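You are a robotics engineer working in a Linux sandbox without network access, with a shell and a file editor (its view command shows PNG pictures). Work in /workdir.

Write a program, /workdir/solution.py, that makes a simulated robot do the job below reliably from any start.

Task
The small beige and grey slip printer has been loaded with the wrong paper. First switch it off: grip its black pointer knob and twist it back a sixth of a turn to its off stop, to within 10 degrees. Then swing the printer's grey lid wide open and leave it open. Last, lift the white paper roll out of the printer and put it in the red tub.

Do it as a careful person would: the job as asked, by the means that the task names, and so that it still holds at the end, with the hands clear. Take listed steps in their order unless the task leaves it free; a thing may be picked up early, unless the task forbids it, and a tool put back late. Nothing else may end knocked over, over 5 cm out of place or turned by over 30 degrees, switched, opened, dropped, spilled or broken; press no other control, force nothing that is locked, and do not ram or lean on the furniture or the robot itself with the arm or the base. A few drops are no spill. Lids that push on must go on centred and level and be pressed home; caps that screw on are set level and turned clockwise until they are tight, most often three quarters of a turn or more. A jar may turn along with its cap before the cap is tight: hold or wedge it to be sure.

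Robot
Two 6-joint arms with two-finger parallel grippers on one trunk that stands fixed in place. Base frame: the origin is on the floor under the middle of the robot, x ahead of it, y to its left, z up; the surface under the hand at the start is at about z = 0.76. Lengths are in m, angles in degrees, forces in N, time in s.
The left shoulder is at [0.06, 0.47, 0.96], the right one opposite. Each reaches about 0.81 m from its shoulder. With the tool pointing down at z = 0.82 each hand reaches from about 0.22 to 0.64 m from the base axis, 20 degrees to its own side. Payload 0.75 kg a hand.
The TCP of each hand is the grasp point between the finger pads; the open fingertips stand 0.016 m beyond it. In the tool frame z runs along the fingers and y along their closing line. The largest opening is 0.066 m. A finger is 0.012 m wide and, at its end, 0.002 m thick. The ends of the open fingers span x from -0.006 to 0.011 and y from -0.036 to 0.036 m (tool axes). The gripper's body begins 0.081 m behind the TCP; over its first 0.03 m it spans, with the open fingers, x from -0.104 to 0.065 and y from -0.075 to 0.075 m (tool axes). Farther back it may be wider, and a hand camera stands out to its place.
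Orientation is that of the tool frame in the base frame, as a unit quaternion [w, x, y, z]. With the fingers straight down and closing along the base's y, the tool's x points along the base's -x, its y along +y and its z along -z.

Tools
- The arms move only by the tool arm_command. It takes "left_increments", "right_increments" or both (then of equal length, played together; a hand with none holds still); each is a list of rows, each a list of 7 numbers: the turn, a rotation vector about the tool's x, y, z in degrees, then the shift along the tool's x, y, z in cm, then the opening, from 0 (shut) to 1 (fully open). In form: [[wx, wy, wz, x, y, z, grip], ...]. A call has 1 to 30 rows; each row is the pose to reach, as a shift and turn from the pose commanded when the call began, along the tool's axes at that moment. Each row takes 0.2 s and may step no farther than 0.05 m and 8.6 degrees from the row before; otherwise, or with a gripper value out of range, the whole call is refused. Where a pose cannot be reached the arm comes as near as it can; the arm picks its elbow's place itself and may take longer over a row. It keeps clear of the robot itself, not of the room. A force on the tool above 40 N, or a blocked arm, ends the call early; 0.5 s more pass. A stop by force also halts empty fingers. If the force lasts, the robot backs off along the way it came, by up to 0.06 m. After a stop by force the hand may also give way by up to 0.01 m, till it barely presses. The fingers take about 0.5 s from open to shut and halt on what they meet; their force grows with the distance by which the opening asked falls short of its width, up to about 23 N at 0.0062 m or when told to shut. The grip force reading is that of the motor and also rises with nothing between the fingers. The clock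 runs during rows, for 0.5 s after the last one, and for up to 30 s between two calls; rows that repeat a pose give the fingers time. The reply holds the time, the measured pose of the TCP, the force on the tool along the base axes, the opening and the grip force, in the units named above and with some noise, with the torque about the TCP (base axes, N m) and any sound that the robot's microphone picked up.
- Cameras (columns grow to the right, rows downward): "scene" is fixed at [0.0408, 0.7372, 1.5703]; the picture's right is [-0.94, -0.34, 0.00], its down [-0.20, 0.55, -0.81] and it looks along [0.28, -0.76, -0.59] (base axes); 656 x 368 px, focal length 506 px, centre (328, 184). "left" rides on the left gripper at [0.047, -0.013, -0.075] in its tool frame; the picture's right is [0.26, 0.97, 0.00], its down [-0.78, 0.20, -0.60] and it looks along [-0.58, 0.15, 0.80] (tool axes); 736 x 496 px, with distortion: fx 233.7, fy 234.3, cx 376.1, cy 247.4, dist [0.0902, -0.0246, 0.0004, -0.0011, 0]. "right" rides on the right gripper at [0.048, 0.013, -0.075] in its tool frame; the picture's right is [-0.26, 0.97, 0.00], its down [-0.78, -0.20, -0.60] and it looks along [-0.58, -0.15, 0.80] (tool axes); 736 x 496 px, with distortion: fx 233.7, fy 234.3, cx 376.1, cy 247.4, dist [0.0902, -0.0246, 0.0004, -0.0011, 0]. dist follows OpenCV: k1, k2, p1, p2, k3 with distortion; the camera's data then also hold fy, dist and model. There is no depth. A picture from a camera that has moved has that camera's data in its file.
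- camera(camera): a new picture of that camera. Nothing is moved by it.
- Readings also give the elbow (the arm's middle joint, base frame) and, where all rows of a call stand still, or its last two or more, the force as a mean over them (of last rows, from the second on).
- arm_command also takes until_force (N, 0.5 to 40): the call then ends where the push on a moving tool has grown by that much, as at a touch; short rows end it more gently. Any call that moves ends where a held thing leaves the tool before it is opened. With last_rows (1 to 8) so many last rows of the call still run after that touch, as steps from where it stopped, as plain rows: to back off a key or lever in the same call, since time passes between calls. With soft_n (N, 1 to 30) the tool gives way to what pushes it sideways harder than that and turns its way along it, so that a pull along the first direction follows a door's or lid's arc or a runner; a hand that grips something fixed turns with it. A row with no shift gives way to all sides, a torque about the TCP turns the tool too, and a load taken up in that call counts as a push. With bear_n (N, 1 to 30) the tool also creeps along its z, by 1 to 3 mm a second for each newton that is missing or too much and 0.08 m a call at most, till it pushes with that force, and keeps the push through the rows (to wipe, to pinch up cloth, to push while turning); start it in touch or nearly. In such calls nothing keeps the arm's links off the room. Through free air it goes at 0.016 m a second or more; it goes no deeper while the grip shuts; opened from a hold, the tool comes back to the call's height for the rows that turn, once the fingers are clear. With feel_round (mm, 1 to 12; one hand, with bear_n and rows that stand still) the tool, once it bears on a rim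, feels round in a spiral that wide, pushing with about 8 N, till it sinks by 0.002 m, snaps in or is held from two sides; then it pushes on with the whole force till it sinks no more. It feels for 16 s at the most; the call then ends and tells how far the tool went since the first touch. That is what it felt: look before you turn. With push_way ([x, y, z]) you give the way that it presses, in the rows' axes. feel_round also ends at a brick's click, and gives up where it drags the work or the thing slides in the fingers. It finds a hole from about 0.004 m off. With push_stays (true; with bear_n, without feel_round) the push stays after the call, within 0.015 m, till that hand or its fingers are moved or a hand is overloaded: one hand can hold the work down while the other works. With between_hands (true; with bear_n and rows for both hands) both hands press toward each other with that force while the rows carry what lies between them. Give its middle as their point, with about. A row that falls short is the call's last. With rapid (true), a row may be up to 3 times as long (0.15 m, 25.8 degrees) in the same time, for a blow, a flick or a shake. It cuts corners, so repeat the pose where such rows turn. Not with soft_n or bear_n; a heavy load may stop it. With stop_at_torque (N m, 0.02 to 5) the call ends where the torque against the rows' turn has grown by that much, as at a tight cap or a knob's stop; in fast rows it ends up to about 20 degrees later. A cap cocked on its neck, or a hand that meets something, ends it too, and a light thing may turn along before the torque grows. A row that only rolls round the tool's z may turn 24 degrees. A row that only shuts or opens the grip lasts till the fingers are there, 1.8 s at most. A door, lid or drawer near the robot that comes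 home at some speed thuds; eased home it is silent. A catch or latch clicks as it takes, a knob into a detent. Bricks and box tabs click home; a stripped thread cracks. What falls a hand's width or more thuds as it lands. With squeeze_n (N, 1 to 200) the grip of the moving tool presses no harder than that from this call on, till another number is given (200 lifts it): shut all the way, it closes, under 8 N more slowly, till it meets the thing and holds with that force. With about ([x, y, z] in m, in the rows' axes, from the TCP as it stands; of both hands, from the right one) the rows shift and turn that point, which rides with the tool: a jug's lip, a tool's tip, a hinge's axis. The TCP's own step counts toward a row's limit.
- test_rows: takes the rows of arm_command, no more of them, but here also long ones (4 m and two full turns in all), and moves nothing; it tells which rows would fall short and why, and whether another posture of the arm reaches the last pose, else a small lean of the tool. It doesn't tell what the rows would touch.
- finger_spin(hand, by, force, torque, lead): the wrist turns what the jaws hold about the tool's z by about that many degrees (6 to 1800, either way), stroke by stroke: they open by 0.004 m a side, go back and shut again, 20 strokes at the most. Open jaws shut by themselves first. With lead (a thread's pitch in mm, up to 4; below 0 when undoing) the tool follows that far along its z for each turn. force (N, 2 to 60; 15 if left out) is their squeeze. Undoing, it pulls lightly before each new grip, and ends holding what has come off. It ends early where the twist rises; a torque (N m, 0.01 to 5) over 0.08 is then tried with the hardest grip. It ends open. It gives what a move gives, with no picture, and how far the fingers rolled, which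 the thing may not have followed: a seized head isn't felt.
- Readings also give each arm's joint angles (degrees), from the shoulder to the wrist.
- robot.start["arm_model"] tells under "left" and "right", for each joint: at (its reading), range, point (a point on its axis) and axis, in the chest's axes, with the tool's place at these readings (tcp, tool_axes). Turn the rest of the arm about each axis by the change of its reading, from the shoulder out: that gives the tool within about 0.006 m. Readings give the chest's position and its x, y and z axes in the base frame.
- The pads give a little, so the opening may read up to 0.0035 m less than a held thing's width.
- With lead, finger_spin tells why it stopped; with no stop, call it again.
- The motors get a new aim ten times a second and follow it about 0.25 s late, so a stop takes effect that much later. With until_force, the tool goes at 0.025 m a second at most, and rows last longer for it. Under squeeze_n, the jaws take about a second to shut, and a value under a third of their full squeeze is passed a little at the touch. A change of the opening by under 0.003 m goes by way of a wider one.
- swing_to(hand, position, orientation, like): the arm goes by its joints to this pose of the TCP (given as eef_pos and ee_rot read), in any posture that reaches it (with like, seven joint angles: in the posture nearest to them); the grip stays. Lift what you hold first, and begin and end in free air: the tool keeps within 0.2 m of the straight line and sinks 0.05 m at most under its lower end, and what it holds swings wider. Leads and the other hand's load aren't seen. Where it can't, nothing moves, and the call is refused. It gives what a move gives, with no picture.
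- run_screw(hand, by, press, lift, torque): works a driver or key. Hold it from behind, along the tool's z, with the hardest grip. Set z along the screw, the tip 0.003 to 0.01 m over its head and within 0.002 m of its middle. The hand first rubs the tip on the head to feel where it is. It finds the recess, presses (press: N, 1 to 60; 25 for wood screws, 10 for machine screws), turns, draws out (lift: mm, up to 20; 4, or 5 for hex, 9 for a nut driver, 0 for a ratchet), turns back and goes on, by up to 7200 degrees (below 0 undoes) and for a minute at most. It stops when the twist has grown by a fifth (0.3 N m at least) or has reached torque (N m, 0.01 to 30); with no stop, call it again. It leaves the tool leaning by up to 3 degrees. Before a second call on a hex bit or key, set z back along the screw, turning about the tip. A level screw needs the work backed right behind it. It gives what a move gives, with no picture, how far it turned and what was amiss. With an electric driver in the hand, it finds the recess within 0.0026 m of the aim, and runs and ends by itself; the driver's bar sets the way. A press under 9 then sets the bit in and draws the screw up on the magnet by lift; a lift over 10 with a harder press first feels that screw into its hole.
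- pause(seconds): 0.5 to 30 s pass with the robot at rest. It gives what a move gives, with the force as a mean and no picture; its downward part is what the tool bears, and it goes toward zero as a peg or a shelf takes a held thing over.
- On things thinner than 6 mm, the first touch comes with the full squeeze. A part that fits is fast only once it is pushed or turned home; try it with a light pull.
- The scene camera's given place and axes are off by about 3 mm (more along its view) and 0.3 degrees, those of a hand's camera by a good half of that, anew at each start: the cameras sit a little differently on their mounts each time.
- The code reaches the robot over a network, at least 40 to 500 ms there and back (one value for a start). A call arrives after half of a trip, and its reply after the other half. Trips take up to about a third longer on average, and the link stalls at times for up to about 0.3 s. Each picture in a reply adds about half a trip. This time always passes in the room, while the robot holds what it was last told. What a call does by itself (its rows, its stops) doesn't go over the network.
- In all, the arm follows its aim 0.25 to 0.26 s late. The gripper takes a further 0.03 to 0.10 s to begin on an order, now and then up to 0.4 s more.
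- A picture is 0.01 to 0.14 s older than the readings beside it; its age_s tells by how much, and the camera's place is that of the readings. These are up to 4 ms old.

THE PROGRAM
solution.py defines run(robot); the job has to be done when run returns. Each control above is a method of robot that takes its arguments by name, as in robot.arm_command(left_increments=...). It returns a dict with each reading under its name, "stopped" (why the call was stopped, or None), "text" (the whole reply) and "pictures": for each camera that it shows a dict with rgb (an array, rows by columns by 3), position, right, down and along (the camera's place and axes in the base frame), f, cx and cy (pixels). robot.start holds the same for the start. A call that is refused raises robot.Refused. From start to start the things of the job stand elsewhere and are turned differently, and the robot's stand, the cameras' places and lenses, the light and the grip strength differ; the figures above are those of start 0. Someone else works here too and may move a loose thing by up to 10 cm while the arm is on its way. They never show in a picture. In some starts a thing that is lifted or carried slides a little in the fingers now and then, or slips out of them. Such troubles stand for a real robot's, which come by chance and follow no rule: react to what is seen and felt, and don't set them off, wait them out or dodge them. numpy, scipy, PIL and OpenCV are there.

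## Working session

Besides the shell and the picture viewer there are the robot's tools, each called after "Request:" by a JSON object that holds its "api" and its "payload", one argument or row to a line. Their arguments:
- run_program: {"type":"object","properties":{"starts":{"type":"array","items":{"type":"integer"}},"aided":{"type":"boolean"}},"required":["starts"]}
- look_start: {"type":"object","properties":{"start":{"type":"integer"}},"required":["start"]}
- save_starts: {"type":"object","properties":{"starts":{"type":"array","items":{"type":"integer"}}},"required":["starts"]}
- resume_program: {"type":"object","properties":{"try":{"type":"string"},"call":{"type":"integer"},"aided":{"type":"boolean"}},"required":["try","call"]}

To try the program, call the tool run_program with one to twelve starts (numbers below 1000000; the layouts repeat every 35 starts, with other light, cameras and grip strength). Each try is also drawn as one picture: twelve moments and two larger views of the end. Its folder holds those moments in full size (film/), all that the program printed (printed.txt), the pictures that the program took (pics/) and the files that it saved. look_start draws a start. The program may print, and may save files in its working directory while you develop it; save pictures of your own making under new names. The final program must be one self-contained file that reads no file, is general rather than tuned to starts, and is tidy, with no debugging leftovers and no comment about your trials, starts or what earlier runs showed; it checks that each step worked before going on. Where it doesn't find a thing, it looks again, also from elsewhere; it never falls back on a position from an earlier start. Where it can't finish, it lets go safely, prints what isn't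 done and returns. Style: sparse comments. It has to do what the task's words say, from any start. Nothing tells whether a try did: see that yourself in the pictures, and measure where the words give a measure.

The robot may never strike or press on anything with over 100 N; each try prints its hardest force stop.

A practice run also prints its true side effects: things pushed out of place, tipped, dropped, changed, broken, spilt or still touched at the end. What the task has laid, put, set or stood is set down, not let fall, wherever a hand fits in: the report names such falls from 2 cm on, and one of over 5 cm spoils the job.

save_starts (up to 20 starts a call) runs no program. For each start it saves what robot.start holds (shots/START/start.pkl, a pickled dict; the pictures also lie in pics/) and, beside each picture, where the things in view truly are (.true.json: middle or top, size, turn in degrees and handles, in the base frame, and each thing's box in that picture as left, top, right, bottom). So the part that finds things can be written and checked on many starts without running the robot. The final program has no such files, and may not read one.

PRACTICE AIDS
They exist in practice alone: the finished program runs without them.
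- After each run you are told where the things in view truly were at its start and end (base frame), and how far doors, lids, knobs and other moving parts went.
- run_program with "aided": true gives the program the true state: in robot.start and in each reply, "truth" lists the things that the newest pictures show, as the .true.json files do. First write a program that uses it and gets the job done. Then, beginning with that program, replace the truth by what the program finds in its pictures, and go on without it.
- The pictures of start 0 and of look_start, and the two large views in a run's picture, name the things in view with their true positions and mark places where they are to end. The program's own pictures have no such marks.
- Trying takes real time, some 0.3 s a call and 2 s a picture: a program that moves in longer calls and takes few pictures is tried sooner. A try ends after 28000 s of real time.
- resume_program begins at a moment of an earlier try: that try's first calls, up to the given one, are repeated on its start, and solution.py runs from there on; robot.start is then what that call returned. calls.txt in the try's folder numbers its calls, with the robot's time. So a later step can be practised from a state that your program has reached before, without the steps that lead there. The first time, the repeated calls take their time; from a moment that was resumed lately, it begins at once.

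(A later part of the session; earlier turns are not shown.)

```bash
cd /workdir; mkdir -p dev; cat > dev/lay.py <<'E'
import pickle,json,numpy as np
from PIL import Image
def things(i):
    T={}
    for c in ['scene','left','right']:
        for t in json.load(open(f'shots/{i}/pics/000_{c}.true.json'))['things']:
            T.setdefault(t['name']+('_top' if 'top' in t else ''),[])
            t={k:v for k,v in t.items() if k!='box'}
            if t not in T[t['name']+('_top' if 'top' in t else '')]: T[t['name']+('_top' if 'top' in t else '')].append(t)
    return T
if __name__=='__main__':
  seen={}
  for i in range(35):
    T=things(i)
    s=pickle.load(open(f'shots/{i}/start.pkl','rb'))
    tb=T.get('rejects tub_top',[{}])[0]
    print(i,s['left_eef_pos'],s['right_eef_pos'],s['chest position'],'lid',T['printer lid'][0]['pivot'],T['printer lid'][0]['axis'],'tub',tb.get('top'),tb.get('yaw'), 'cart', max([(t['centre'][1],t['centre'][0],t['foot_top_z'][1]) for t in T.get('battery carton',[])],default=None))
    for n in T:
        if n not in seen: seen[n]=(i,T[n][0])
  for n in seen: print(seen[n])
  for k in range(3):
    W=Image.new('RGB',(656*3,368*4))
    for j in range(12):
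        i=k*12+j
        if i<35: W.paste(Image.open(f'shots/{i}/pics/000_scene.png').resize((656,368)),(656*(j%3),368*(j//3)))
    W.save(f'dev/sc{k}.png')
E
python3 dev/lay.py
```

```text
0 [0.3001, 0.4694, 1.147] [0.3705, -0.4702, 1.1506] [0.0001, 0.0001, 0.96] lid [0.49, -0.15, 0.82] [0.0, 1.0, 0.0] tub [0.291, -0.382, 0.763] 43.0 cart (-0.663, 0.414, 0.842)
1 [0.2858, 0.0523, 1.0814] [0.3231, -0.2665, 1.1292] [-0.0001, -0.0001, 0.96] lid [0.49, -0.1, 0.82] [0.0, 1.0, 0.0] tub [0.312, -0.356, 0.763] 165.0 cart (-0.622, 0.377, 0.964)
2 [0.2851, 0.0548, 1.0819] [0.3121, -0.1674, 1.1303] [0.0001, -0.0, 0.9601] lid [0.49, -0.05, 0.82] [0.0, 1.0, 0.0] tub [0.409, -0.312, 0.763] -82.0 cart (-0.572, 0.377, 0.964)
3 [0.2889, 0.025, 1.0817] [0.3311, -0.3824, 1.1392] [-0.0, 0.0001, 0.9599] lid [0.49, -0.15, 0.82] [0.0, 1.0, 0.0] tub [0.387, -0.349, 0.763] 120.0 cart (-0.672, 0.377, 0.964)
4 [0.2862, 0.0474, 1.082] [0.3597, -0.3449, 1.113] [0.0, 0.0, 0.9599] lid [0.49, -0.1, 0.82] [0.0, 1.0, 0.0] tub [0.29, -0.317, 0.763] -72.0 cart (-0.622, 0.377, 0.964)
5 [0.2846, 0.058, 1.0816] [0.3109, -0.1708, 1.1065] [0.0001, -0.0001, 0.96] lid [0.49, -0.05, 0.82] [0.0, 1.0, 0.0] tub [0.387, -0.314, 0.763] -166.0 cart (-0.572, 0.377, 0.964)
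6 [0.2851, 0.0508, 1.0818] [0.3033, -0.1831, 1.0838] [0.0001, -0.0001, 0.96] lid [0.49, -0.05, 0.82] [0.0, 1.0, 0.0] tub [0.285, -0.344, 0.763] -87.0 cart (-0.572, 0.377, 0.964)
7 [0.2861, 0.051, 1.082] [0.2957, -0.1955, 1.1348] [0.0001, 0.0, 0.9599] lid [0.49, -0.1, 0.82] [0.0, 1.0, 0.0] tub [0.368, -0.297, 0.763] -88.0 cart None
8 [0.3005, 0.47, 1.1582] [0.3367, -0.2489, 1.0834] [0.0, -0.0001, 0.9602] lid [0.49, -0.1, 0.82] [0.0, 1.0, 0.0] tub [0.415, -0.401, 0.763] 36.0 cart (-0.613, 0.414, 0.842)
9 [0.285, 0.0548, 1.0818] [0.2813, -0.2151, 1.1219] [0.0001, 0.0001, 0.96] lid [0.49, -0.1, 0.82] [0.0, 1.0, 0.0] tub [0.434, -0.32, 0.763] 176.0 cart None
10 [0.2867, 0.0419, 1.0819] [0.4053, -0.4182, 1.1083] [0.0, -0.0, 0.9602] lid [0.49, -0.1, 0.82] [0.0, 1.0, 0.0] tub [0.3, -0.335, 0.763] -80.0 cart (-0.622, 0.377, 0.964)
11 [0.29, 0.0205, 1.0811] [0.3134, -0.2775, 1.0849] [0.0001, 0.0, 0.96] lid [0.49, -0.1, 0.82] [0.0, 1.0, 0.0] tub [0.302, -0.3, 0.763] -97.0 cart (-0.622, 0.377, 0.964)
12 [0.2806, 0.0742, 1.0825] [0.336, -0.2496, 1.0844] [0.0, -0.0001, 0.96] lid [0.54, -0.05, 0.82] [0.0, 1.0, 0.0] tub [0.397, -0.207, 0.763] 103.0 cart (-0.57, 0.437, 0.862)
13 [0.3967, 0.4702, 1.1182] [0.305, -0.3569, 1.1222] [-0.0, -0.0001, 0.9599] lid [0.49, -0.15, 0.82] [0.0, 1.0, 0.0] tub [0.322, -0.321, 0.763] 151.0 cart (-0.67, 0.387, 0.862)
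14 [0.2846, 0.0566, 1.0816] [0.3044, -0.1813, 1.1137] [0.0001, 0.0001, 0.9599] lid [0.54, -0.05, 0.82] [0.0, 1.0, 0.0] tub [0.347, -0.383, 0.763] -2.0 cart (-0.572, 0.427, 0.964)
15 [0.2793, 0.0786, 1.0822] [0.302, -0.1846, 1.0841] [-0.0, 0.0, 0.96] lid [0.49, -0.05, 0.82] [0.0, 1.0, 0.0] tub [0.359, -0.382, 0.763] -103.0 cart (-0.572, 0.377, 0.964)
16 [0.2843, 0.0569, 1.0826] [0.3368, -0.248, 1.0837] [0.0001, -0.0, 0.96] lid [0.49, -0.05, 0.82] [0.0, 1.0, 0.0] tub [0.433, -0.226, 0.763] -59.0 cart (-0.572, 0.377, 0.964)
17 [0.2846, 0.0563, 1.0823] [0.3418, -0.2415, 1.0839] [0.0001, -0.0, 0.9601] lid [0.54, -0.1, 0.82] [0.0, 1.0, 0.0] tub [0.463, -0.313, 0.763] 90.0 cart (-0.622, 0.427, 0.964)
18 [0.2843, 0.0601, 1.0818] [0.2841, -0.2118, 1.1205] [-0.0001, -0.0, 0.9601] lid [0.49, -0.05, 0.82] [0.0, 1.0, 0.0] tub [0.341, -0.291, 0.763] -16.0 cart (-0.572, 0.377, 0.964)
19 [0.2875, 0.041, 1.0814] [0.3056, -0.2858, 1.1395] [-0.0, 0.0, 0.9601] lid [0.49, -0.1, 0.82] [0.0, 1.0, 0.0] tub [0.271, -0.285, 0.763] -7.0 cart (-0.622, 0.377, 0.964)
20 [0.2894, 0.0265, 1.0815] [0.3307, -0.2566, 1.1128] [-0.0001, 0.0001, 0.9601] lid [0.49, -0.1, 0.82] [0.0, 1.0, 0.0] tub [0.391, -0.286, 0.763] 81.0 cart (-0.622, 0.377, 0.964)
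21 [0.3005, 0.4696, 1.1584] [0.3576, -0.2743, 1.084] [0.0001, 0.0002, 0.9601] lid [0.49, -0.1, 0.82] [0.0, 1.0, 0.0] tub [0.367, -0.401, 0.763] -32.0 cart (-0.62, 0.387, 0.862)
22 [0.285, 0.056, 1.082] [0.3595, -0.3296, 1.1332] [0.0, 0.0, 0.9601] lid [0.54, -0.1, 0.82] [0.0, 1.0, 0.0] tub [0.433, -0.308, 0.763] 106.0 cart (-0.622, 0.427, 0.964)
23 [0.2857, 0.0505, 1.0818] [0.3286, -0.259, 1.0843] [0.0, -0.0, 0.96] lid [0.54, -0.05, 0.82] [0.0, 1.0, 0.0] tub [0.328, -0.339, 0.763] -106.0 cart (-0.572, 0.427, 0.964)
24 [0.2834, 0.0602, 1.0826] [0.3895, -0.2911, 1.0837] [0.0, -0.0, 0.9601] lid [0.49, -0.05, 0.82] [0.0, 1.0, 0.0] tub [0.443, -0.335, 0.763] 75.0 cart (-0.572, 0.377, 0.964)
25 [0.2858, 0.0474, 1.0822] [0.3109, -0.1701, 1.0837] [0.0, 0.0001, 0.9599] lid [0.49, -0.05, 0.82] [0.0, 1.0, 0.0] tub [0.273, -0.255, 0.763] 92.0 cart (-0.572, 0.377, 0.964)
26 [0.2844, 0.0564, 1.0811] [0.2904, -0.2027, 1.1223] [-0.0, 0.0, 0.96] lid [0.54, -0.1, 0.82] [0.0, 1.0, 0.0] tub [0.446, -0.265, 0.763] 122.0 cart None
27 [0.287, 0.0444, 1.0825] [0.3415, -0.2417, 1.0836] [-0.0001, -0.0, 0.96] lid [0.49, -0.1, 0.82] [0.0, 1.0, 0.0] tub [0.353, -0.381, 0.763] 63.0 cart (-0.622, 0.377, 0.964)
28 [0.3007, 0.4703, 1.1583] [0.2892, -0.3024, 1.1758] [0.0, -0.0001, 0.9599] lid [0.49, -0.15, 0.82] [0.0, 1.0, 0.0] tub [0.414, -0.333, 0.763] 90.0 cart (-0.672, 0.377, 0.964)
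29 [0.3961, 0.4707, 1.0807] [0.3038, -0.3607, 1.0848] [0.0001, -0.0001, 0.96] lid [0.49, -0.15, 0.82] [0.0, 1.0, 0.0] tub [0.448, -0.32, 0.763] 112.0 cart (-0.67, 0.387, 0.862)
30 [0.2819, 0.0669, 1.0826] [0.2943, -0.1977, 1.1285] [-0.0, -0.0, 0.96] lid [0.49, -0.05, 0.82] [0.0, 1.0, 0.0] tub [0.375, -0.298, 0.763] 91.0 cart (-0.572, 0.377, 0.964)
31 [0.2877, 0.0345, 1.0823] [0.4046, -0.4095, 1.1089] [-0.0001, -0.0002, 0.9598] lid [0.49, -0.1, 0.82] [0.0, 1.0, 0.0] tub [0.34, -0.325, 0.763] 138.0 cart (-0.622, 0.377, 0.964)
32 [0.2856, 0.0522, 1.0824] [0.325, -0.3229, 1.1049] [-0.0001, -0.0, 0.9599] lid [0.49, -0.1, 0.82] [0.0, 1.0, 0.0] tub [0.393, -0.36, 0.763] -77.0 cart (-0.622, 0.377, 0.964)
33 [0.2868, 0.0421, 1.082] [0.2882, -0.2064, 1.1118] [-0.0, 0.0001, 0.9601] lid [0.54, -0.1, 0.82] [0.0, 1.0, 0.0] tub [0.372, -0.323, 0.763] 56.0 cart None
34 [0.2871, 0.0445, 1.0816] [0.3352, -0.2505, 1.1045] [0.0, 0.0001, 0.9598] lid [0.49, -0.05, 0.82] [0.0, 1.0, 0.0] tub [0.372, -0.25, 0.763] 152.0 cart (-0.572, 0.377, 0.964)
(0, {'name': 'printer power switch', 'centre': [0.35, -0.12, 0.851], 'handles': [[0.35, -0.12, 0.858]], 'moves': 'turns', 'axis': [0.0, 0.0, -1.0], 'pivot': [0.35, -0.12, 0.842], 'now': 60.0, 'shut_open': [0.0, 60.0]})
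(0, {'name': 'printer lid', 'centre': [0.446, -0.15, 0.845], 'handles': [[0.4, -0.15, 0.86]], 'moves': 'turns', 'axis': [0.0, 1.0, 0.0], 'pivot': [0.49, -0.15, 0.82], 'now': -0.0, 'shut_open': [0.0, 100.0]})
(0, {'name': 'paper roll', 'centre': [0.43, -0.15, 0.806], 'size': [0.058, 0.068, 0.068], 'yaw': -90.0, 'tilt': 9, 'foot_top_z': [0.767, 0.844]})
(0, {'name': 'rejects tub', 'top': [0.291, -0.382, 0.763], 'size': [0.097, 0.122], 'yaw': 43.0})
(0, {'name': 'battery carton', 'centre': [0.377, -0.672, 0.954], 'size': [0.109, 0.198, 0.02], 'yaw': -90.0, 'tilt': 0, 'foot_top_z': [0.944, 0.964]})
(0, {'name': 'dust flap', 'centre': [0.496, -0.62, 0.935], 'handles': [[0.502, -0.621, 0.934]], 'moves': 'turns', 'axis': [0.0, 0.0, 1.0], 'pivot': [0.487, -0.618, 0.934], 'now': 77.0, 'shut_open': [0.0, 150.0]})
(0, {'name': 'tuck tongue', 'centre': [0.5, -0.671, 0.95], 'handles': [[0.505, -0.671, 0.952]], 'moves': 'turns', 'axis': [0.0, 1.0, 0.0], 'pivot': [0.494, -0.671, 0.947], 'now': 75.4, 'shut_open': [-20.0, 90.0]})
(0, {'name': 'carton lid', 'centre': [0.499, -0.671, 0.925], 'handles': [[0.507, -0.671, 0.926]], 'moves': 'turns', 'axis': [-0.03, 1.0, 0.0], 'pivot': [0.491, -0.672, 0.925], 'now': 84.3, 'shut_open': [0.0, 175.0]})
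(0, {'name': 'rejects tub', 'centre': [0.291, -0.382, 0.785], 'size': [0.125, 0.15, 0.05], 'yaw': 43.0, 'tilt': 0, 'foot_top_z': [0.76, 0.81]})
(1, {'name': 'print key', 'centre': [0.35, -0.13, 0.844], 'handles': [[0.35, -0.13, 0.845]], 'moves': 'slides', 'axis': [0.0, 0.0, -1.0], 'now': -0.0, 'shut_open': [0.0, 0.002]})
(1, {'name': 'slip printer', 'centre': [0.372, -0.1, 0.803], 'size': [0.12, 0.235, 0.086], 'yaw': -90.0, 'tilt': 0, 'foot_top_z': [0.76, 0.845]})
(1, {'name': 'slip printer plug', 'centre': [0.543, 0.085, 0.845], 'size': [0.036, 0.04, 0.043], 'yaw': -90.0, 'tilt': 90, 'foot_top_z': [0.825, 0.865]})
(1, {'name': 'barcode reader plug', 'centre': [0.543, 0.185, 0.845], 'size': [0.036, 0.04, 0.043], 'yaw': -90.0, 'tilt': 90, 'foot_top_z': [0.825, 0.865]})
(1, {'name': 'slip printer cord', 'centre': [0.509, 0.03, 0.772], 'corners': [[0.533, 0.082, 0.801], [0.523, 0.087, 0.768], [0.491, -0.06, 0.78], [0.491, -0.06, 0.78]], 'top_z': 0.815})
(1, {'name': 'barcode reader cord', 'centre': [0.504, 0.266, 0.773], 'corners': [[0.534, 0.188, 0.802], [0.469, 0.385, 0.78], [0.469, 0.385, 0.78], [0.523, 0.182, 0.768]], 'top_z': 0.815})
(2, {'name': 'box of warranty cards', 'centre': [0.66, 0.0, 1.32], 'size': [0.22, 0.16, 0.08], 'yaw': -84.0, 'tilt': 0, 'foot_top_z': [1.28, 1.36]})
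(13, {'name': 'box of anti-static bags', 'centre': [0.67, 0.3, 1.325], 'size': [0.26, 0.18, 0.09], 'yaw': -82.0, 'tilt': 0, 'foot_top_z': [1.28, 1.37]})
```

View /workdir/dev/sc0.png

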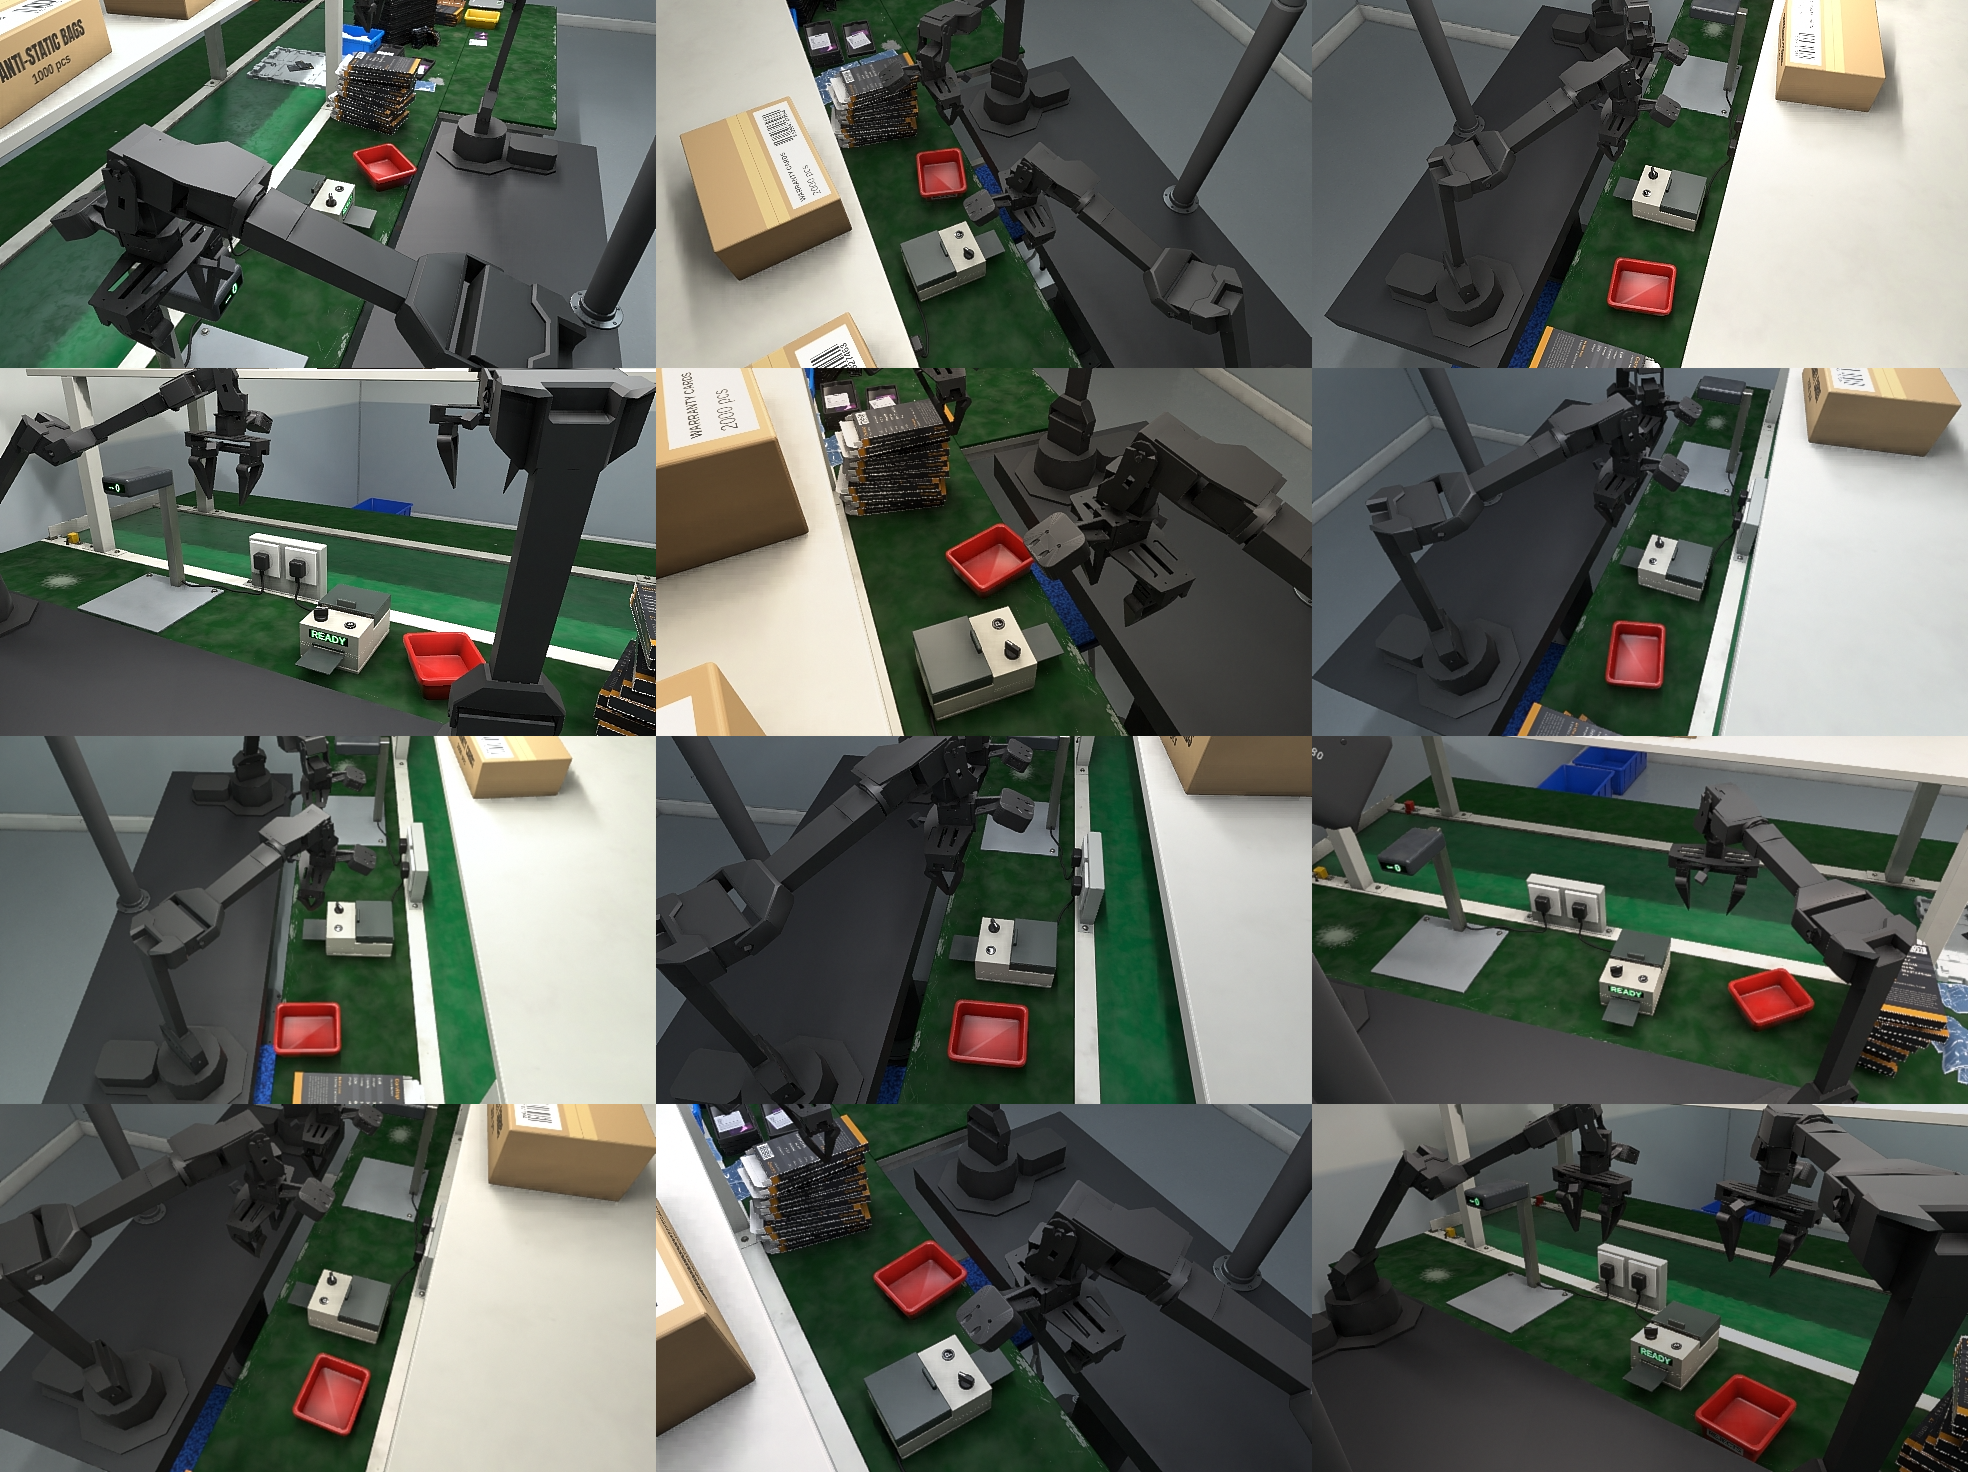

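```bash
cd /workdir; cat > dev/crop.py <<'E'
import pickle,json,numpy as np,sys
sys.path.insert(0,'dev')
from lay import things
from PIL import Image
W=Image.new('RGB',(280*7,280*5))
for i in range(35):
    s=pickle.load(open(f'shots/{i}/start.pkl','rb'))
    p=s['pictures']['scene']; T=things(i)
    c=np.array(T['printer lid'][0]['pivot'])+[-0.09,0,0]
    d=c-p['position']; z=d@p['along']; u=p['cx']+p['f']*(d@p['right'])/z; v=p['cy']+p['f']*(d@p['down'])/z
    r=p['f']*0.14/z
    print(i,p['position'],p['f'],p['rgb'].shape,round(z,2),round(z/p['f']*1000,2),'mm/px', [ (k,s['pictures'][k]['f'],s['pictures'][k]['cx'],s['pictures'][k]['rgb'].shape,s['pictures'][k].get('dist')) for k in ['right']])
    W.paste(Image.fromarray(p['rgb']).crop((int(u-r),int(v-r),int(u+r),int(v+r))).resize((280,280),Image.LANCZOS),(280*(i%7),280*(i//7)))
W.save('dev/crops.png')
W=Image.new('RGB',(368*5,248*7))
for i in range(35):
    W.paste(Image.open(f'shots/{i}/pics/000_right.png').resize((368,248)),(368*(i%5),248*(i//5)))
W.save('dev/rights.png')
E
python3 dev/crop.py
```

```text
0 [0.0408 0.7372 1.5703] 505.5 (368, 656, 3) 1.21 2.4 mm/px [('right', 233.7, 376.1, (496, 736, 3), array([ 0.0902, -0.0246,  0.0004, -0.0011,  0.    ]))]
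1 [0.5519 0.4627 1.8944] 505.5 (368, 656, 3) 1.21 2.38 mm/px [('right', 233.7, 376.1, (496, 736, 3), array([ 0.0902, -0.0246,  0.0004, -0.0011,  0.    ]))]
2 [ 0.552  -0.8091  1.9156] 505.5 (368, 656, 3) 1.34 2.65 mm/px [('right', 233.7, 376.1, (496, 736, 3), array([ 0.0902, -0.0246,  0.0004, -0.0011,  0.    ]))]
3 [-0.3649 -0.4838  1.2885] 482.2 (368, 656, 3) 0.95 1.96 mm/px [('right', 233.7, 376.1, (496, 736, 3), array([ 0.0902, -0.0246,  0.0004, -0.0011,  0.    ]))]
4 [0.5439 0.334  1.5239] 505.5 (368, 656, 3) 0.82 1.63 mm/px [('right', 233.7, 376.1, (496, 736, 3), array([ 0.0902, -0.0246,  0.0004, -0.0011,  0.    ]))]
5 [ 0.5112 -0.6376  1.606 ] 366.9 (368, 656, 3) 0.98 2.68 mm/px [('right', 233.7, 376.1, (496, 736, 3), array([ 0.0902, -0.0246,  0.0004, -0.0011,  0.    ]))]
6 [ 0.3538 -0.8977  1.8595] 505.5 (368, 656, 3) 1.34 2.65 mm/px [('right', 233.7, 376.1, (496, 736, 3), array([ 0.0902, -0.0246,  0.0004, -0.0011,  0.    ]))]
7 [ 0.4047 -0.6416  1.5876] 419.4 (368, 656, 3) 0.94 2.23 mm/px [('right', 233.7, 376.1, (496, 736, 3), array([ 0.0902, -0.0246,  0.0004, -0.0011,  0.    ]))]
8 [-0.3871 -0.3219  1.631 ] 505.5 (368, 656, 3) 1.15 2.27 mm/px [('right', 233.7, 376.1, (496, 736, 3), array([ 0.0902, -0.0246,  0.0004, -0.0011,  0.    ]))]
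9 [ 0.5295 -0.6285  1.6256] 404.4 (368, 656, 3) 0.97 2.4 mm/px [('right', 233.7, 376.1, (496, 736, 3), array([ 0.0902, -0.0246,  0.0004, -0.0011,  0.    ]))]
10 [0.5229 0.2589 1.5879] 505.5 (368, 656, 3) 0.84 1.65 mm/px [('right', 233.7, 376.1, (496, 736, 3), array([ 0.0902, -0.0246,  0.0004, -0.0011,  0.    ]))]
11 [-0.2913 -0.4786  1.3682] 447.2 (368, 656, 3) 0.95 2.13 mm/px [('right', 233.7, 376.1, (496, 736, 3), array([ 0.0902, -0.0246,  0.0004, -0.0011,  0.    ]))]
12 [-0.4104 -0.6647  2.1564] 505.5 (368, 656, 3) 1.7 3.36 mm/px [('right', 233.7, 376.1, (496, 736, 3), array([ 0.0902, -0.0246,  0.0004, -0.0011,  0.    ]))]
13 [ 0.3515 -0.7166  1.5723] 332.3 (368, 656, 3) 0.93 2.8 mm/px [('right', 233.7, 376.1, (496, 736, 3), array([ 0.0902, -0.0246,  0.0004, -0.0011,  0.    ]))]
14 [0.6317 0.3814 1.472 ] 505.5 (368, 656, 3) 0.77 1.53 mm/px [('right', 233.7, 376.1, (496, 736, 3), array([ 0.0902, -0.0246,  0.0004, -0.0011,  0.    ]))]
15 [0.517  0.4229 1.5066] 505.5 (368, 656, 3) 0.82 1.63 mm/px [('right', 233.7, 376.1, (496, 736, 3), array([ 0.0902, -0.0246,  0.0004, -0.0011,  0.    ]))]
16 [0.5464 0.3845 1.5712] 505.5 (368, 656, 3) 0.87 1.71 mm/px [('right', 233.7, 376.1, (496, 736, 3), array([ 0.0902, -0.0246,  0.0004, -0.0011,  0.    ]))]
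17 [0.5004 0.4703 1.4863] 505.5 (368, 656, 3) 0.86 1.69 mm/px [('right', 233.7, 376.1, (496, 736, 3), array([ 0.0902, -0.0246,  0.0004, -0.0011,  0.    ]))]
18 [0.5456 0.3476 1.5505] 505.5 (368, 656, 3) 0.83 1.64 mm/px [('right', 233.7, 376.1, (496, 736, 3), array([ 0.0902, -0.0246,  0.0004, -0.0011,  0.    ]))]
19 [ 0.5346 -0.6442  1.5156] 412.2 (368, 656, 3) 0.88 2.14 mm/px [('right', 233.7, 376.1, (496, 736, 3), array([ 0.0902, -0.0246,  0.0004, -0.0011,  0.    ]))]
20 [0.5279 0.2422 1.6282] 505.5 (368, 656, 3) 0.87 1.72 mm/px [('right', 233.7, 376.1, (496, 736, 3), array([ 0.0902, -0.0246,  0.0004, -0.0011,  0.    ]))]
21 [ 0.5366 -0.7542  1.6072] 357.7 (368, 656, 3) 1.03 2.87 mm/px [('right', 233.7, 376.1, (496, 736, 3), array([ 0.0902, -0.0246,  0.0004, -0.0011,  0.    ]))]
22 [0.5767 0.4444 1.4732] 505.5 (368, 656, 3) 0.84 1.65 mm/px [('right', 233.7, 376.1, (496, 736, 3), array([ 0.0902, -0.0246,  0.0004, -0.0011,  0.    ]))]
23 [0.4678 0.2688 1.6225] 505.5 (368, 656, 3) 0.84 1.67 mm/px [('right', 233.7, 376.1, (496, 736, 3), array([ 0.0902, -0.0246,  0.0004, -0.0011,  0.    ]))]
24 [0.5188 0.2916 1.6591] 505.5 (368, 656, 3) 0.89 1.77 mm/px [('right', 233.7, 376.1, (496, 736, 3), array([ 0.0902, -0.0246,  0.0004, -0.0011,  0.    ]))]
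25 [ 0.562  -1.0851  2.1327] 505.5 (368, 656, 3) 1.68 3.32 mm/px [('right', 233.7, 376.1, (496, 736, 3), array([ 0.0902, -0.0246,  0.0004, -0.0011,  0.    ]))]
26 [ 0.5739 -0.5826  1.6198] 426.7 (368, 656, 3) 0.94 2.2 mm/px [('right', 233.7, 376.1, (496, 736, 3), array([ 0.0902, -0.0246,  0.0004, -0.0011,  0.    ]))]
27 [0.5587 0.1961 1.6559] 505.5 (368, 656, 3) 0.88 1.74 mm/px [('right', 233.7, 376.1, (496, 736, 3), array([ 0.0902, -0.0246,  0.0004, -0.0011,  0.    ]))]
28 [ 0.3196 -0.7181  1.5758] 333.9 (368, 656, 3) 0.93 2.8 mm/px [('right', 233.7, 376.1, (496, 736, 3), array([ 0.0902, -0.0246,  0.0004, -0.0011,  0.    ]))]
29 [-0.1404 -0.3525  1.7589] 505.5 (368, 656, 3) 1.08 2.14 mm/px [('right', 233.7, 376.1, (496, 736, 3), array([ 0.0902, -0.0246,  0.0004, -0.0011,  0.    ]))]
30 [ 0.5608 -0.6553  1.5341] 382.2 (368, 656, 3) 0.94 2.47 mm/px [('right', 233.7, 376.1, (496, 736, 3), array([ 0.0902, -0.0246,  0.0004, -0.0011,  0.    ]))]
31 [-0.014  -0.7498  1.9259] 505.5 (368, 656, 3) 1.35 2.66 mm/px [('right', 233.7, 376.1, (496, 736, 3), array([ 0.0902, -0.0246,  0.0004, -0.0011,  0.    ]))]
32 [-0.3003 -0.4735  1.9319] 505.5 (368, 656, 3) 1.36 2.7 mm/px [('right', 233.7, 376.1, (496, 736, 3), array([ 0.0902, -0.0246,  0.0004, -0.0011,  0.    ]))]
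33 [ 0.5247 -0.8343  1.9033] 505.5 (368, 656, 3) 1.31 2.58 mm/px [('right', 233.7, 376.1, (496, 736, 3), array([ 0.0902, -0.0246,  0.0004, -0.0011,  0.    ]))]
34 [ 0.4726 -0.66    1.5524] 394.3 (368, 656, 3) 0.95 2.41 mm/px [('right', 233.7, 376.1, (496, 736, 3), array([ 0.0902, -0.0246,  0.0004, -0.0011,  0.    ]))]
```

View /workdir/dev/crops.png

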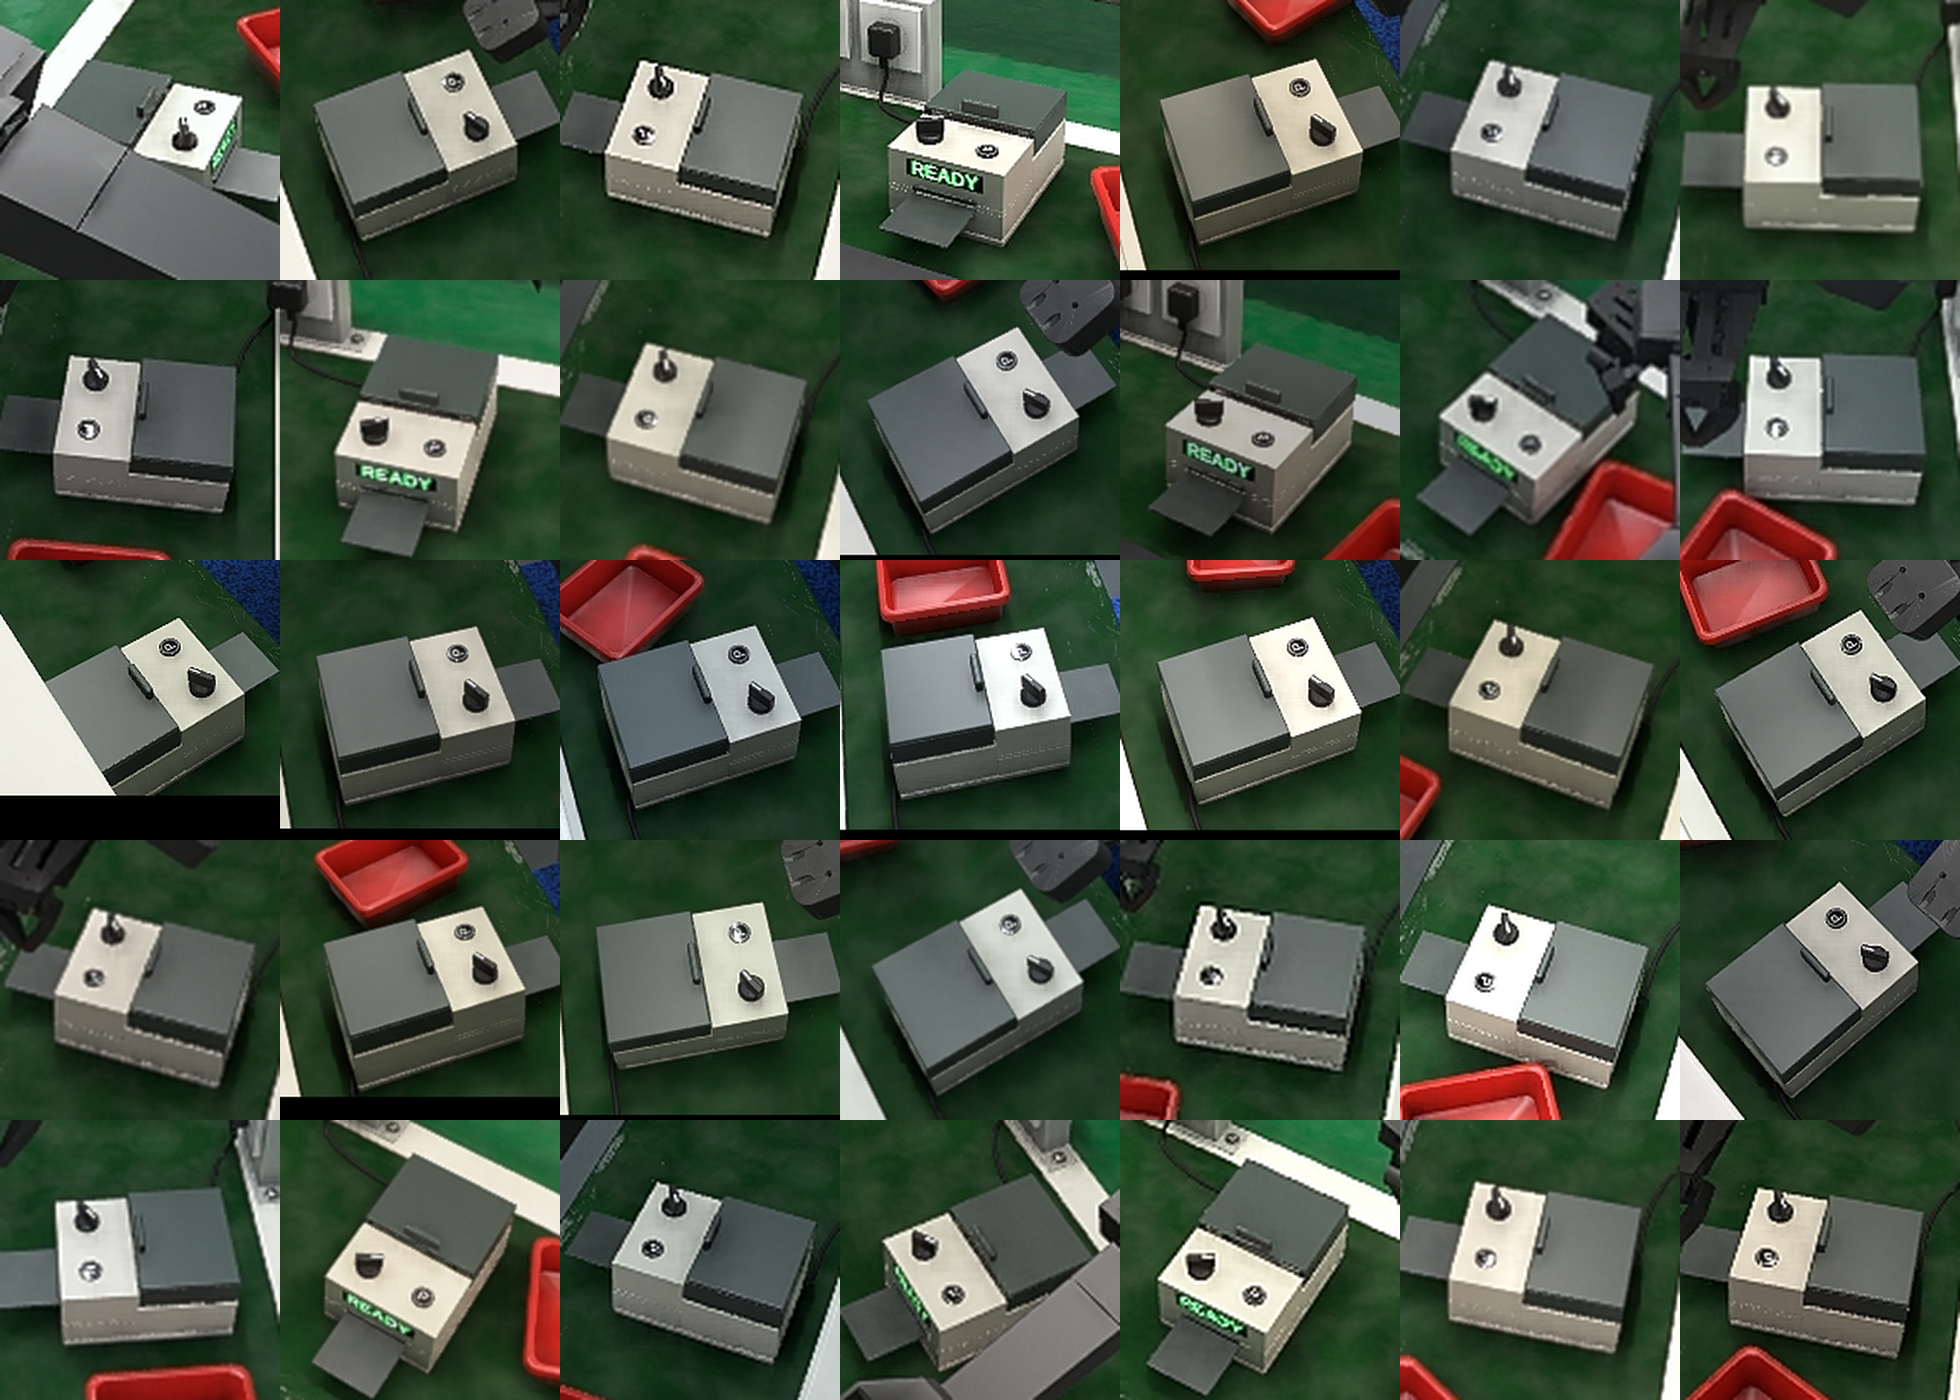

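```bash
cd /workdir; cat > dev/base0.py <<'E'
import pickle
import numpy as np
from scipy.spatial.transform import Rotation as Rot

DOWN = np.diag([-1.0, 1.0, -1.0])
def rot(axis, deg):
    return Rot.from_euler(axis, deg, degrees=True).as_matrix()
def q2m(q):
    return Rot.from_quat([q[1], q[2], q[3], q[0]]).as_matrix()
def m2q(R):
    x, y, z, w = Rot.from_matrix(R).as_quat()
    return [w, x, y, z]
LOG = []
def save():
    pickle.dump(LOG, open('log.pkl', 'wb'))
class Arm:
    def __init__(s, robot, side):
        s.robot, s.side = robot, side
        s.take(robot.start)
        s.p, s.R, s.grip = s.rp.copy(), s.rR.copy(), 1.0
    def take(s, r):
        s.r = r
        s.rp = np.array(r[s.side + '_eef_pos']); s.rR = q2m(r[s.side + '_ee_rot'])
        s.gap = r[s.side + '_finger_gap']; s.force = np.array(r[s.side + '_force'])
    def play(s, poses, **kw):
        for k in range(0, len(poses), 30):
            rows = []
            for p, R, g in poses[k:k + 30]:
                rows.append([*Rot.from_matrix(s.R.T @ R).as_rotvec(degrees=True), *(100 * s.R.T @ (p - s.p)), g])
            r = s.robot.arm_command(**{s.side + '_increments': [[float(x) for x in w] for w in rows]}, **kw)
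            s.take(r)
            s.p, s.R, s.grip = np.array(p), R, g
            print(s.side, 't', r['time_s'], 'cmd', s.p.round(4), 'err mm', (1000 * (s.rp - s.p)).round(1), 'deg', Rot.from_matrix(s.rR @ s.R.T).as_rotvec(degrees=True).round(1),
                  'F', s.force, 'T', r[s.side + '_torque'], 'gap', s.gap, r[s.side + '_finger_force'], 'q', r[s.side + '_joint angles'], r['stopped'], list(r.get('pictures', {})))
            if r['stopped']:
                print(r['text'])
                s.p, s.R = s.rp.copy(), s.rR.copy()
                return r
        return r
    def move(s, p=None, R=None, grip=None, step=0.03, turn=7.0, hold=0, **kw):
        p = s.p if p is None else np.array(p, float); R = s.R if R is None else R
        g = s.grip if grip is None else grip
        w = Rot.from_matrix(s.R.T @ R).as_rotvec()
        n = int(max(1, np.ceil(np.linalg.norm(p - s.p) / step), np.ceil(np.degrees(np.linalg.norm(w)) / turn)))
        poses = [(s.p + (p - s.p) * i / n, s.R @ Rot.from_rotvec(w * i / n).as_matrix(), g) for i in range(1, n + 1)]
        return s.play(poses + poses[-1:] * hold, **kw)
    def look(s, cam=None, tag=''):
        r = s.robot.camera(camera=cam or s.side)
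        LOG.append(dict(r, tag=tag, cmd=(s.p, s.R)))
        return r
def truth(r, name):
    for t in r['truth']:
        if t['name'] == name: return t
E
cp dev/base0.py solution.py; cat >> solution.py <<'E'
def run(robot):
    print(robot.start['truth'])
    H = np.array([0.49, -0.1, 0.82])
    L, A = Arm(robot, 'left'), Arm(robot, 'right')
    r = L.move([0.28, 0.35, 1.15])
    print(r['text']); print(r.keys())
    views = [([-0.14, 0, 0.16], 0, 0), ([-0.16, 0.0, 0.10], 0, 0), ([-0.14, 0.03, 0.08], 0, 0), ([-0.14, 0.03, 0.08], -60, 0), ([-0.14, 0.03, 0.08], 60, 0),([-0.14, 0.03, 0.08], 120, 0),
             ([-0.09, 0.0, 0.085], 0, -20), ([-0.2, 0.0, 0.06], 0, -25), ([-0.07, -0.10, 0.06], 90, -15)]
    for d, yaw, pitch in views:
        A.move(H + d, rot('z', yaw) @ rot('y', pitch) @ DOWN, hold=2)
        r = A.look()
    print(r['text']); print(r.keys())
    A.look('scene')
    A.move(grip=0.4, hold=3); A.look()
    A.move(grip=0.0, hold=3); A.look()
    save()
E
```

```text
(no output)
```

Request:
{"api": "run_program", "payload": {
  "starts": [4],
  "aided": true
}}

```text
start 4: the program ran to its end; ended at 35 s after 24 calls; force stops 0; side effects: none; picture: runs/004_start4/film.png
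truly, at the start (base frame, m): printer power switch middle [0.35, -0.07, 0.851], turned to 60.0 degrees (shut 0.0, open 60.0); printer lid middle [0.446, -0.1, 0.845], turned to -0.0 degrees (shut 0.0, open 100.0); paper roll middle [0.43, -0.1, 0.806], turned -90.0 degrees; rejects tub top [0.29, -0.317, 0.763], turned -72.0 degrees; dust flap middle [0.485, -0.568, 0.955], turned to 89.3 degrees (shut 0.0, open 150.0); print key middle [0.35, -0.13, 0.844], slid to -0.0 (shut 0.0, open 0.002); dust flap middle [0.496, -0.57, 0.935], turned to 77.0 degrees (shut 0.0, open 150.0); battery carton middle [0.377, -0.622, 0.954], turned -90.0 degrees; battery carton middle [0.39, -0.625, 0.934], turned -88.0 degrees; slip printer middle [0.373, -0.1, 0.803], turned -90.0 degrees; rejects tub middle [0.29, -0.317, 0.785], turned -72.0 degrees; carton lid middle [0.486, -0.621, 0.946], turned to 81.9 degrees (shut 0.0, open 175.0); slip printer plug middle [0.543, 0.085, 0.845], turned -90.0 degrees; tuck tongue middle [0.501, -0.621, 0.95], turned to 75.4 degrees (shut -20.0, open 90.0); battery carton middle [0.385, -0.641, 0.913], turned -90.0 degrees; dust flap middle [0.502, -0.59, 0.894], turned to 83.3 degrees (shut 0.0, open 150.0)
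truly, at the end (base frame, m): printer power switch middle [0.348, -0.07, 0.851], turned to 60.0 degrees (shut 0.0, open 60.0); printer lid middle [0.445, -0.098, 0.845], turned to -0.0 degrees (shut 0.0, open 100.0); paper roll middle [0.429, -0.098, 0.806], turned -89.0 degrees; rejects tub top [0.29, -0.317, 0.763], turned -72.0 degrees; print key middle [0.35, -0.13, 0.844], slid to -0.0 (shut 0.0, open 0.002); slip printer middle [0.371, -0.099, 0.803], turned -89.0 degrees; rejects tub middle [0.29, -0.317, 0.785], turned -72.0 degrees; slip printer cord middle [0.508, 0.033, 0.772]; slip printer plug middle [0.543, 0.085, 0.845], turned -90.0 degrees; dust flap middle [0.485, -0.568, 0.955], turned to 89.3 degrees (shut 0.0, open 150.0); dust flap middle [0.496, -0.57, 0.935], turned to 77.0 degrees (shut 0.0, open 150.0); dust flap middle [0.502, -0.59, 0.894], turned to 83.3 degrees (shut 0.0, open 150.0); dust flap middle [0.508, -0.595, 0.873], turned to 79.2 degrees (shut 0.0, open 150.0); dust flap middle [0.506, -0.596, 0.853], turned to 88.7 degrees (shut 0.0, open 150.0); barcode reader plug middle [0.543, 0.185, 0.845], turned -90.0 degrees; dust flap middle [0.533, -0.59, 0.832], turned to 89.7 degrees (shut 0.0, open 150.0)
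truly, parts that move: printer power switch turns from 0 (shut) to 60 (open) degrees: 60 at the start, 60 to 60 on the way, 60 at the end; printer lid turns from 0 (shut) to 100 (open) degrees: -0 at the start, -0 to -0 on the way, -0 at the end; dust flap turns from 0 (shut) to 150 (open) degrees: 89.3 at the start, 89.3 to 89.3 on the way, 89.3 at the end; print key slides from 0 (shut) to 2 (open) mm: -0 at the start, -0 to -0 on the way, -0 at the end; dust flap turns from 0 (shut) to 150 (open) degrees: 77 at the start, 77 to 77 on the way, 77 at the end; carton lid turns from 0 (shut) to 175 (open) degrees: 81.9 at the start, 81.9 to 81.9 on the way, 81.9 at the end; tuck tongue turns from -20 (shut) to 90 (open) degrees: 75.4 at the start, 75.4 to 75.4 on the way, 75.4 at the end; dust flap turns from 0 (shut) to 150 (open) degrees: 83.3 at the start, 83.3 to 83.3 on the way, 83.3 at the end
, 'left_finger_gap', 'left_finger_force', 'left_joint angles', 'left_elbow', 'right_eef_pos', 'right_ee_rot', 'right_force', 'right_torque', 'right_finger_gap', 'right_finger_force', 'right_joint angles', 'right_elbow', "left joints allow a turn about the tool's z of", 'chest position', 'chest axes', 'truth', 'pictures'])
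right t 5.8 cmd [ 0.35 -0.1   0.98] err mm [-0.9 -1.   0.1] deg [-0.5 -0.1  0. ] F [-10.3 -13.4  -4. ] T [0.07, 0.05, -0.01] gap 0.0658 0.1 q [52.0, 22.9, 0.0, 73.5, -0.2, 83.9, 52.0] None []
right t 7.7 cmd [ 0.33 -0.1   0.92] err mm [2.9 0.4 5.6] deg [ 0.  -0.5 -0. ] F [2.8 1.6 5.5] T [-0.28, 0.28, 0.02] gap 0.0658 0.0 q [53.8, 23.1, 0.0, 83.9, -0.3, 72.9, 53.8] None []
right t 9.4 cmd [ 0.35 -0.07  0.9 ] err mm [ 0.3 -2.5  0.7] deg [-0.3 -0.2  0. ] F [ -9.6 -14.3  -1.4] T [0.21, -0.07, 0.02] gap 0.0658 0.0 q [54.0, 31.0, 0.0, 75.7, -0.3, 73.5, 54.0] None []
right t 12.4 cmd [ 0.35 -0.07  0.9 ] err mm [ 0.8 -1.   0.7] deg [-0.2 -0.4  0.2] F [-0.6 -1.2  3.5] T [-0.23, 0.34, 0.03] gap 0.0658 0.1 q [54.1, 31.2, 0.0, 75.4, -0.4, 73.5, 114.1] None []
right t 17.3 cmd [ 0.35 -0.07  0.9 ] err mm [ 0.4 -0.7 -0.4] deg [-0.3 -0.2  0. ] F [-4.6 -5.4  1.1] T [-0.12, -0.03, -0.02] gap 0.0658 0.0 q [54.1, 31.3, 0.0, 75.3, -0.4, 73.5, -5.8] None []
right t 20.4 cmd [ 0.35 -0.07  0.9 ] err mm [ 1.  -0.8  0.2] deg [-0.4 -0.3 -0.1] F [-1.6 -2.4  2.7] T [-0.23, 0.27, -0.03] gap 0.0658 0.0 q [54.1, 31.4, 0.0, 75.1, -0.6, 73.8, -65.7] None []
right t 25.2 cmd [ 0.4   -0.1    0.905] err mm [-0.4 -1.8 -7. ] deg [-1.1  0.3  0.2] F [-4.1 -7.7 -4.2] T [0.34, -0.12, 0.12] gap 0.0658 0.0 q [53.8, 25.9, 0.0, 87.2, -19.5, 57.3, 62.6] None []
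right t 27.3 cmd [ 0.29 -0.1   0.88] err mm [ 1.1 -1.7 -9.6] deg [-1.7  0.2 -0.1] F [ 6.3 14.1 -3.5] T [-0.3, 0.09, -0.2] gap 0.0658 0.1 q [68.5, 19.4, 0.0, 105.5, -30.9, 51.4, 87.0] None []
right t 31.1 cmd [ 0.42 -0.2   0.88] err mm [-1.4 -0.6  1.4] deg [-0.1 -0.3  0.1] F [-12.6  -5.6  -0.2] T [0.03, -0.37, -0.04] gap 0.0658 0.1 q [31.4, 19.8, 0.0, 99.7, 15.7, 53.4, -67.4] None []
taken
dict_keys(['stopped', 'text', 'taken', 'truth', 'pictures'])
right t 33.2 cmd [ 0.42 -0.2   0.88] err mm [-1.1 -0.5  1.9] deg [-0.2  0.1  0.2] F [-12.3  -6.6   0.2] T [0.04, -0.37, -0.02] gap 0.0261 0.1 q [31.3, 20.0, 0.0, 99.2, 15.7, 54.1, -67.4] None []
right t 35.0 cmd [ 0.42 -0.2   0.88] err mm [-0.8 -0.2  2. ] deg [-0.1  0.   0.4] F [-3.8 -2.5  2.6] T [-0.24, 0.29, 0.08] gap 0.0002 24.6 q [31.3, 20.1, 0.0, 99.2, 15.8, 54.1, -67.7] None []
```

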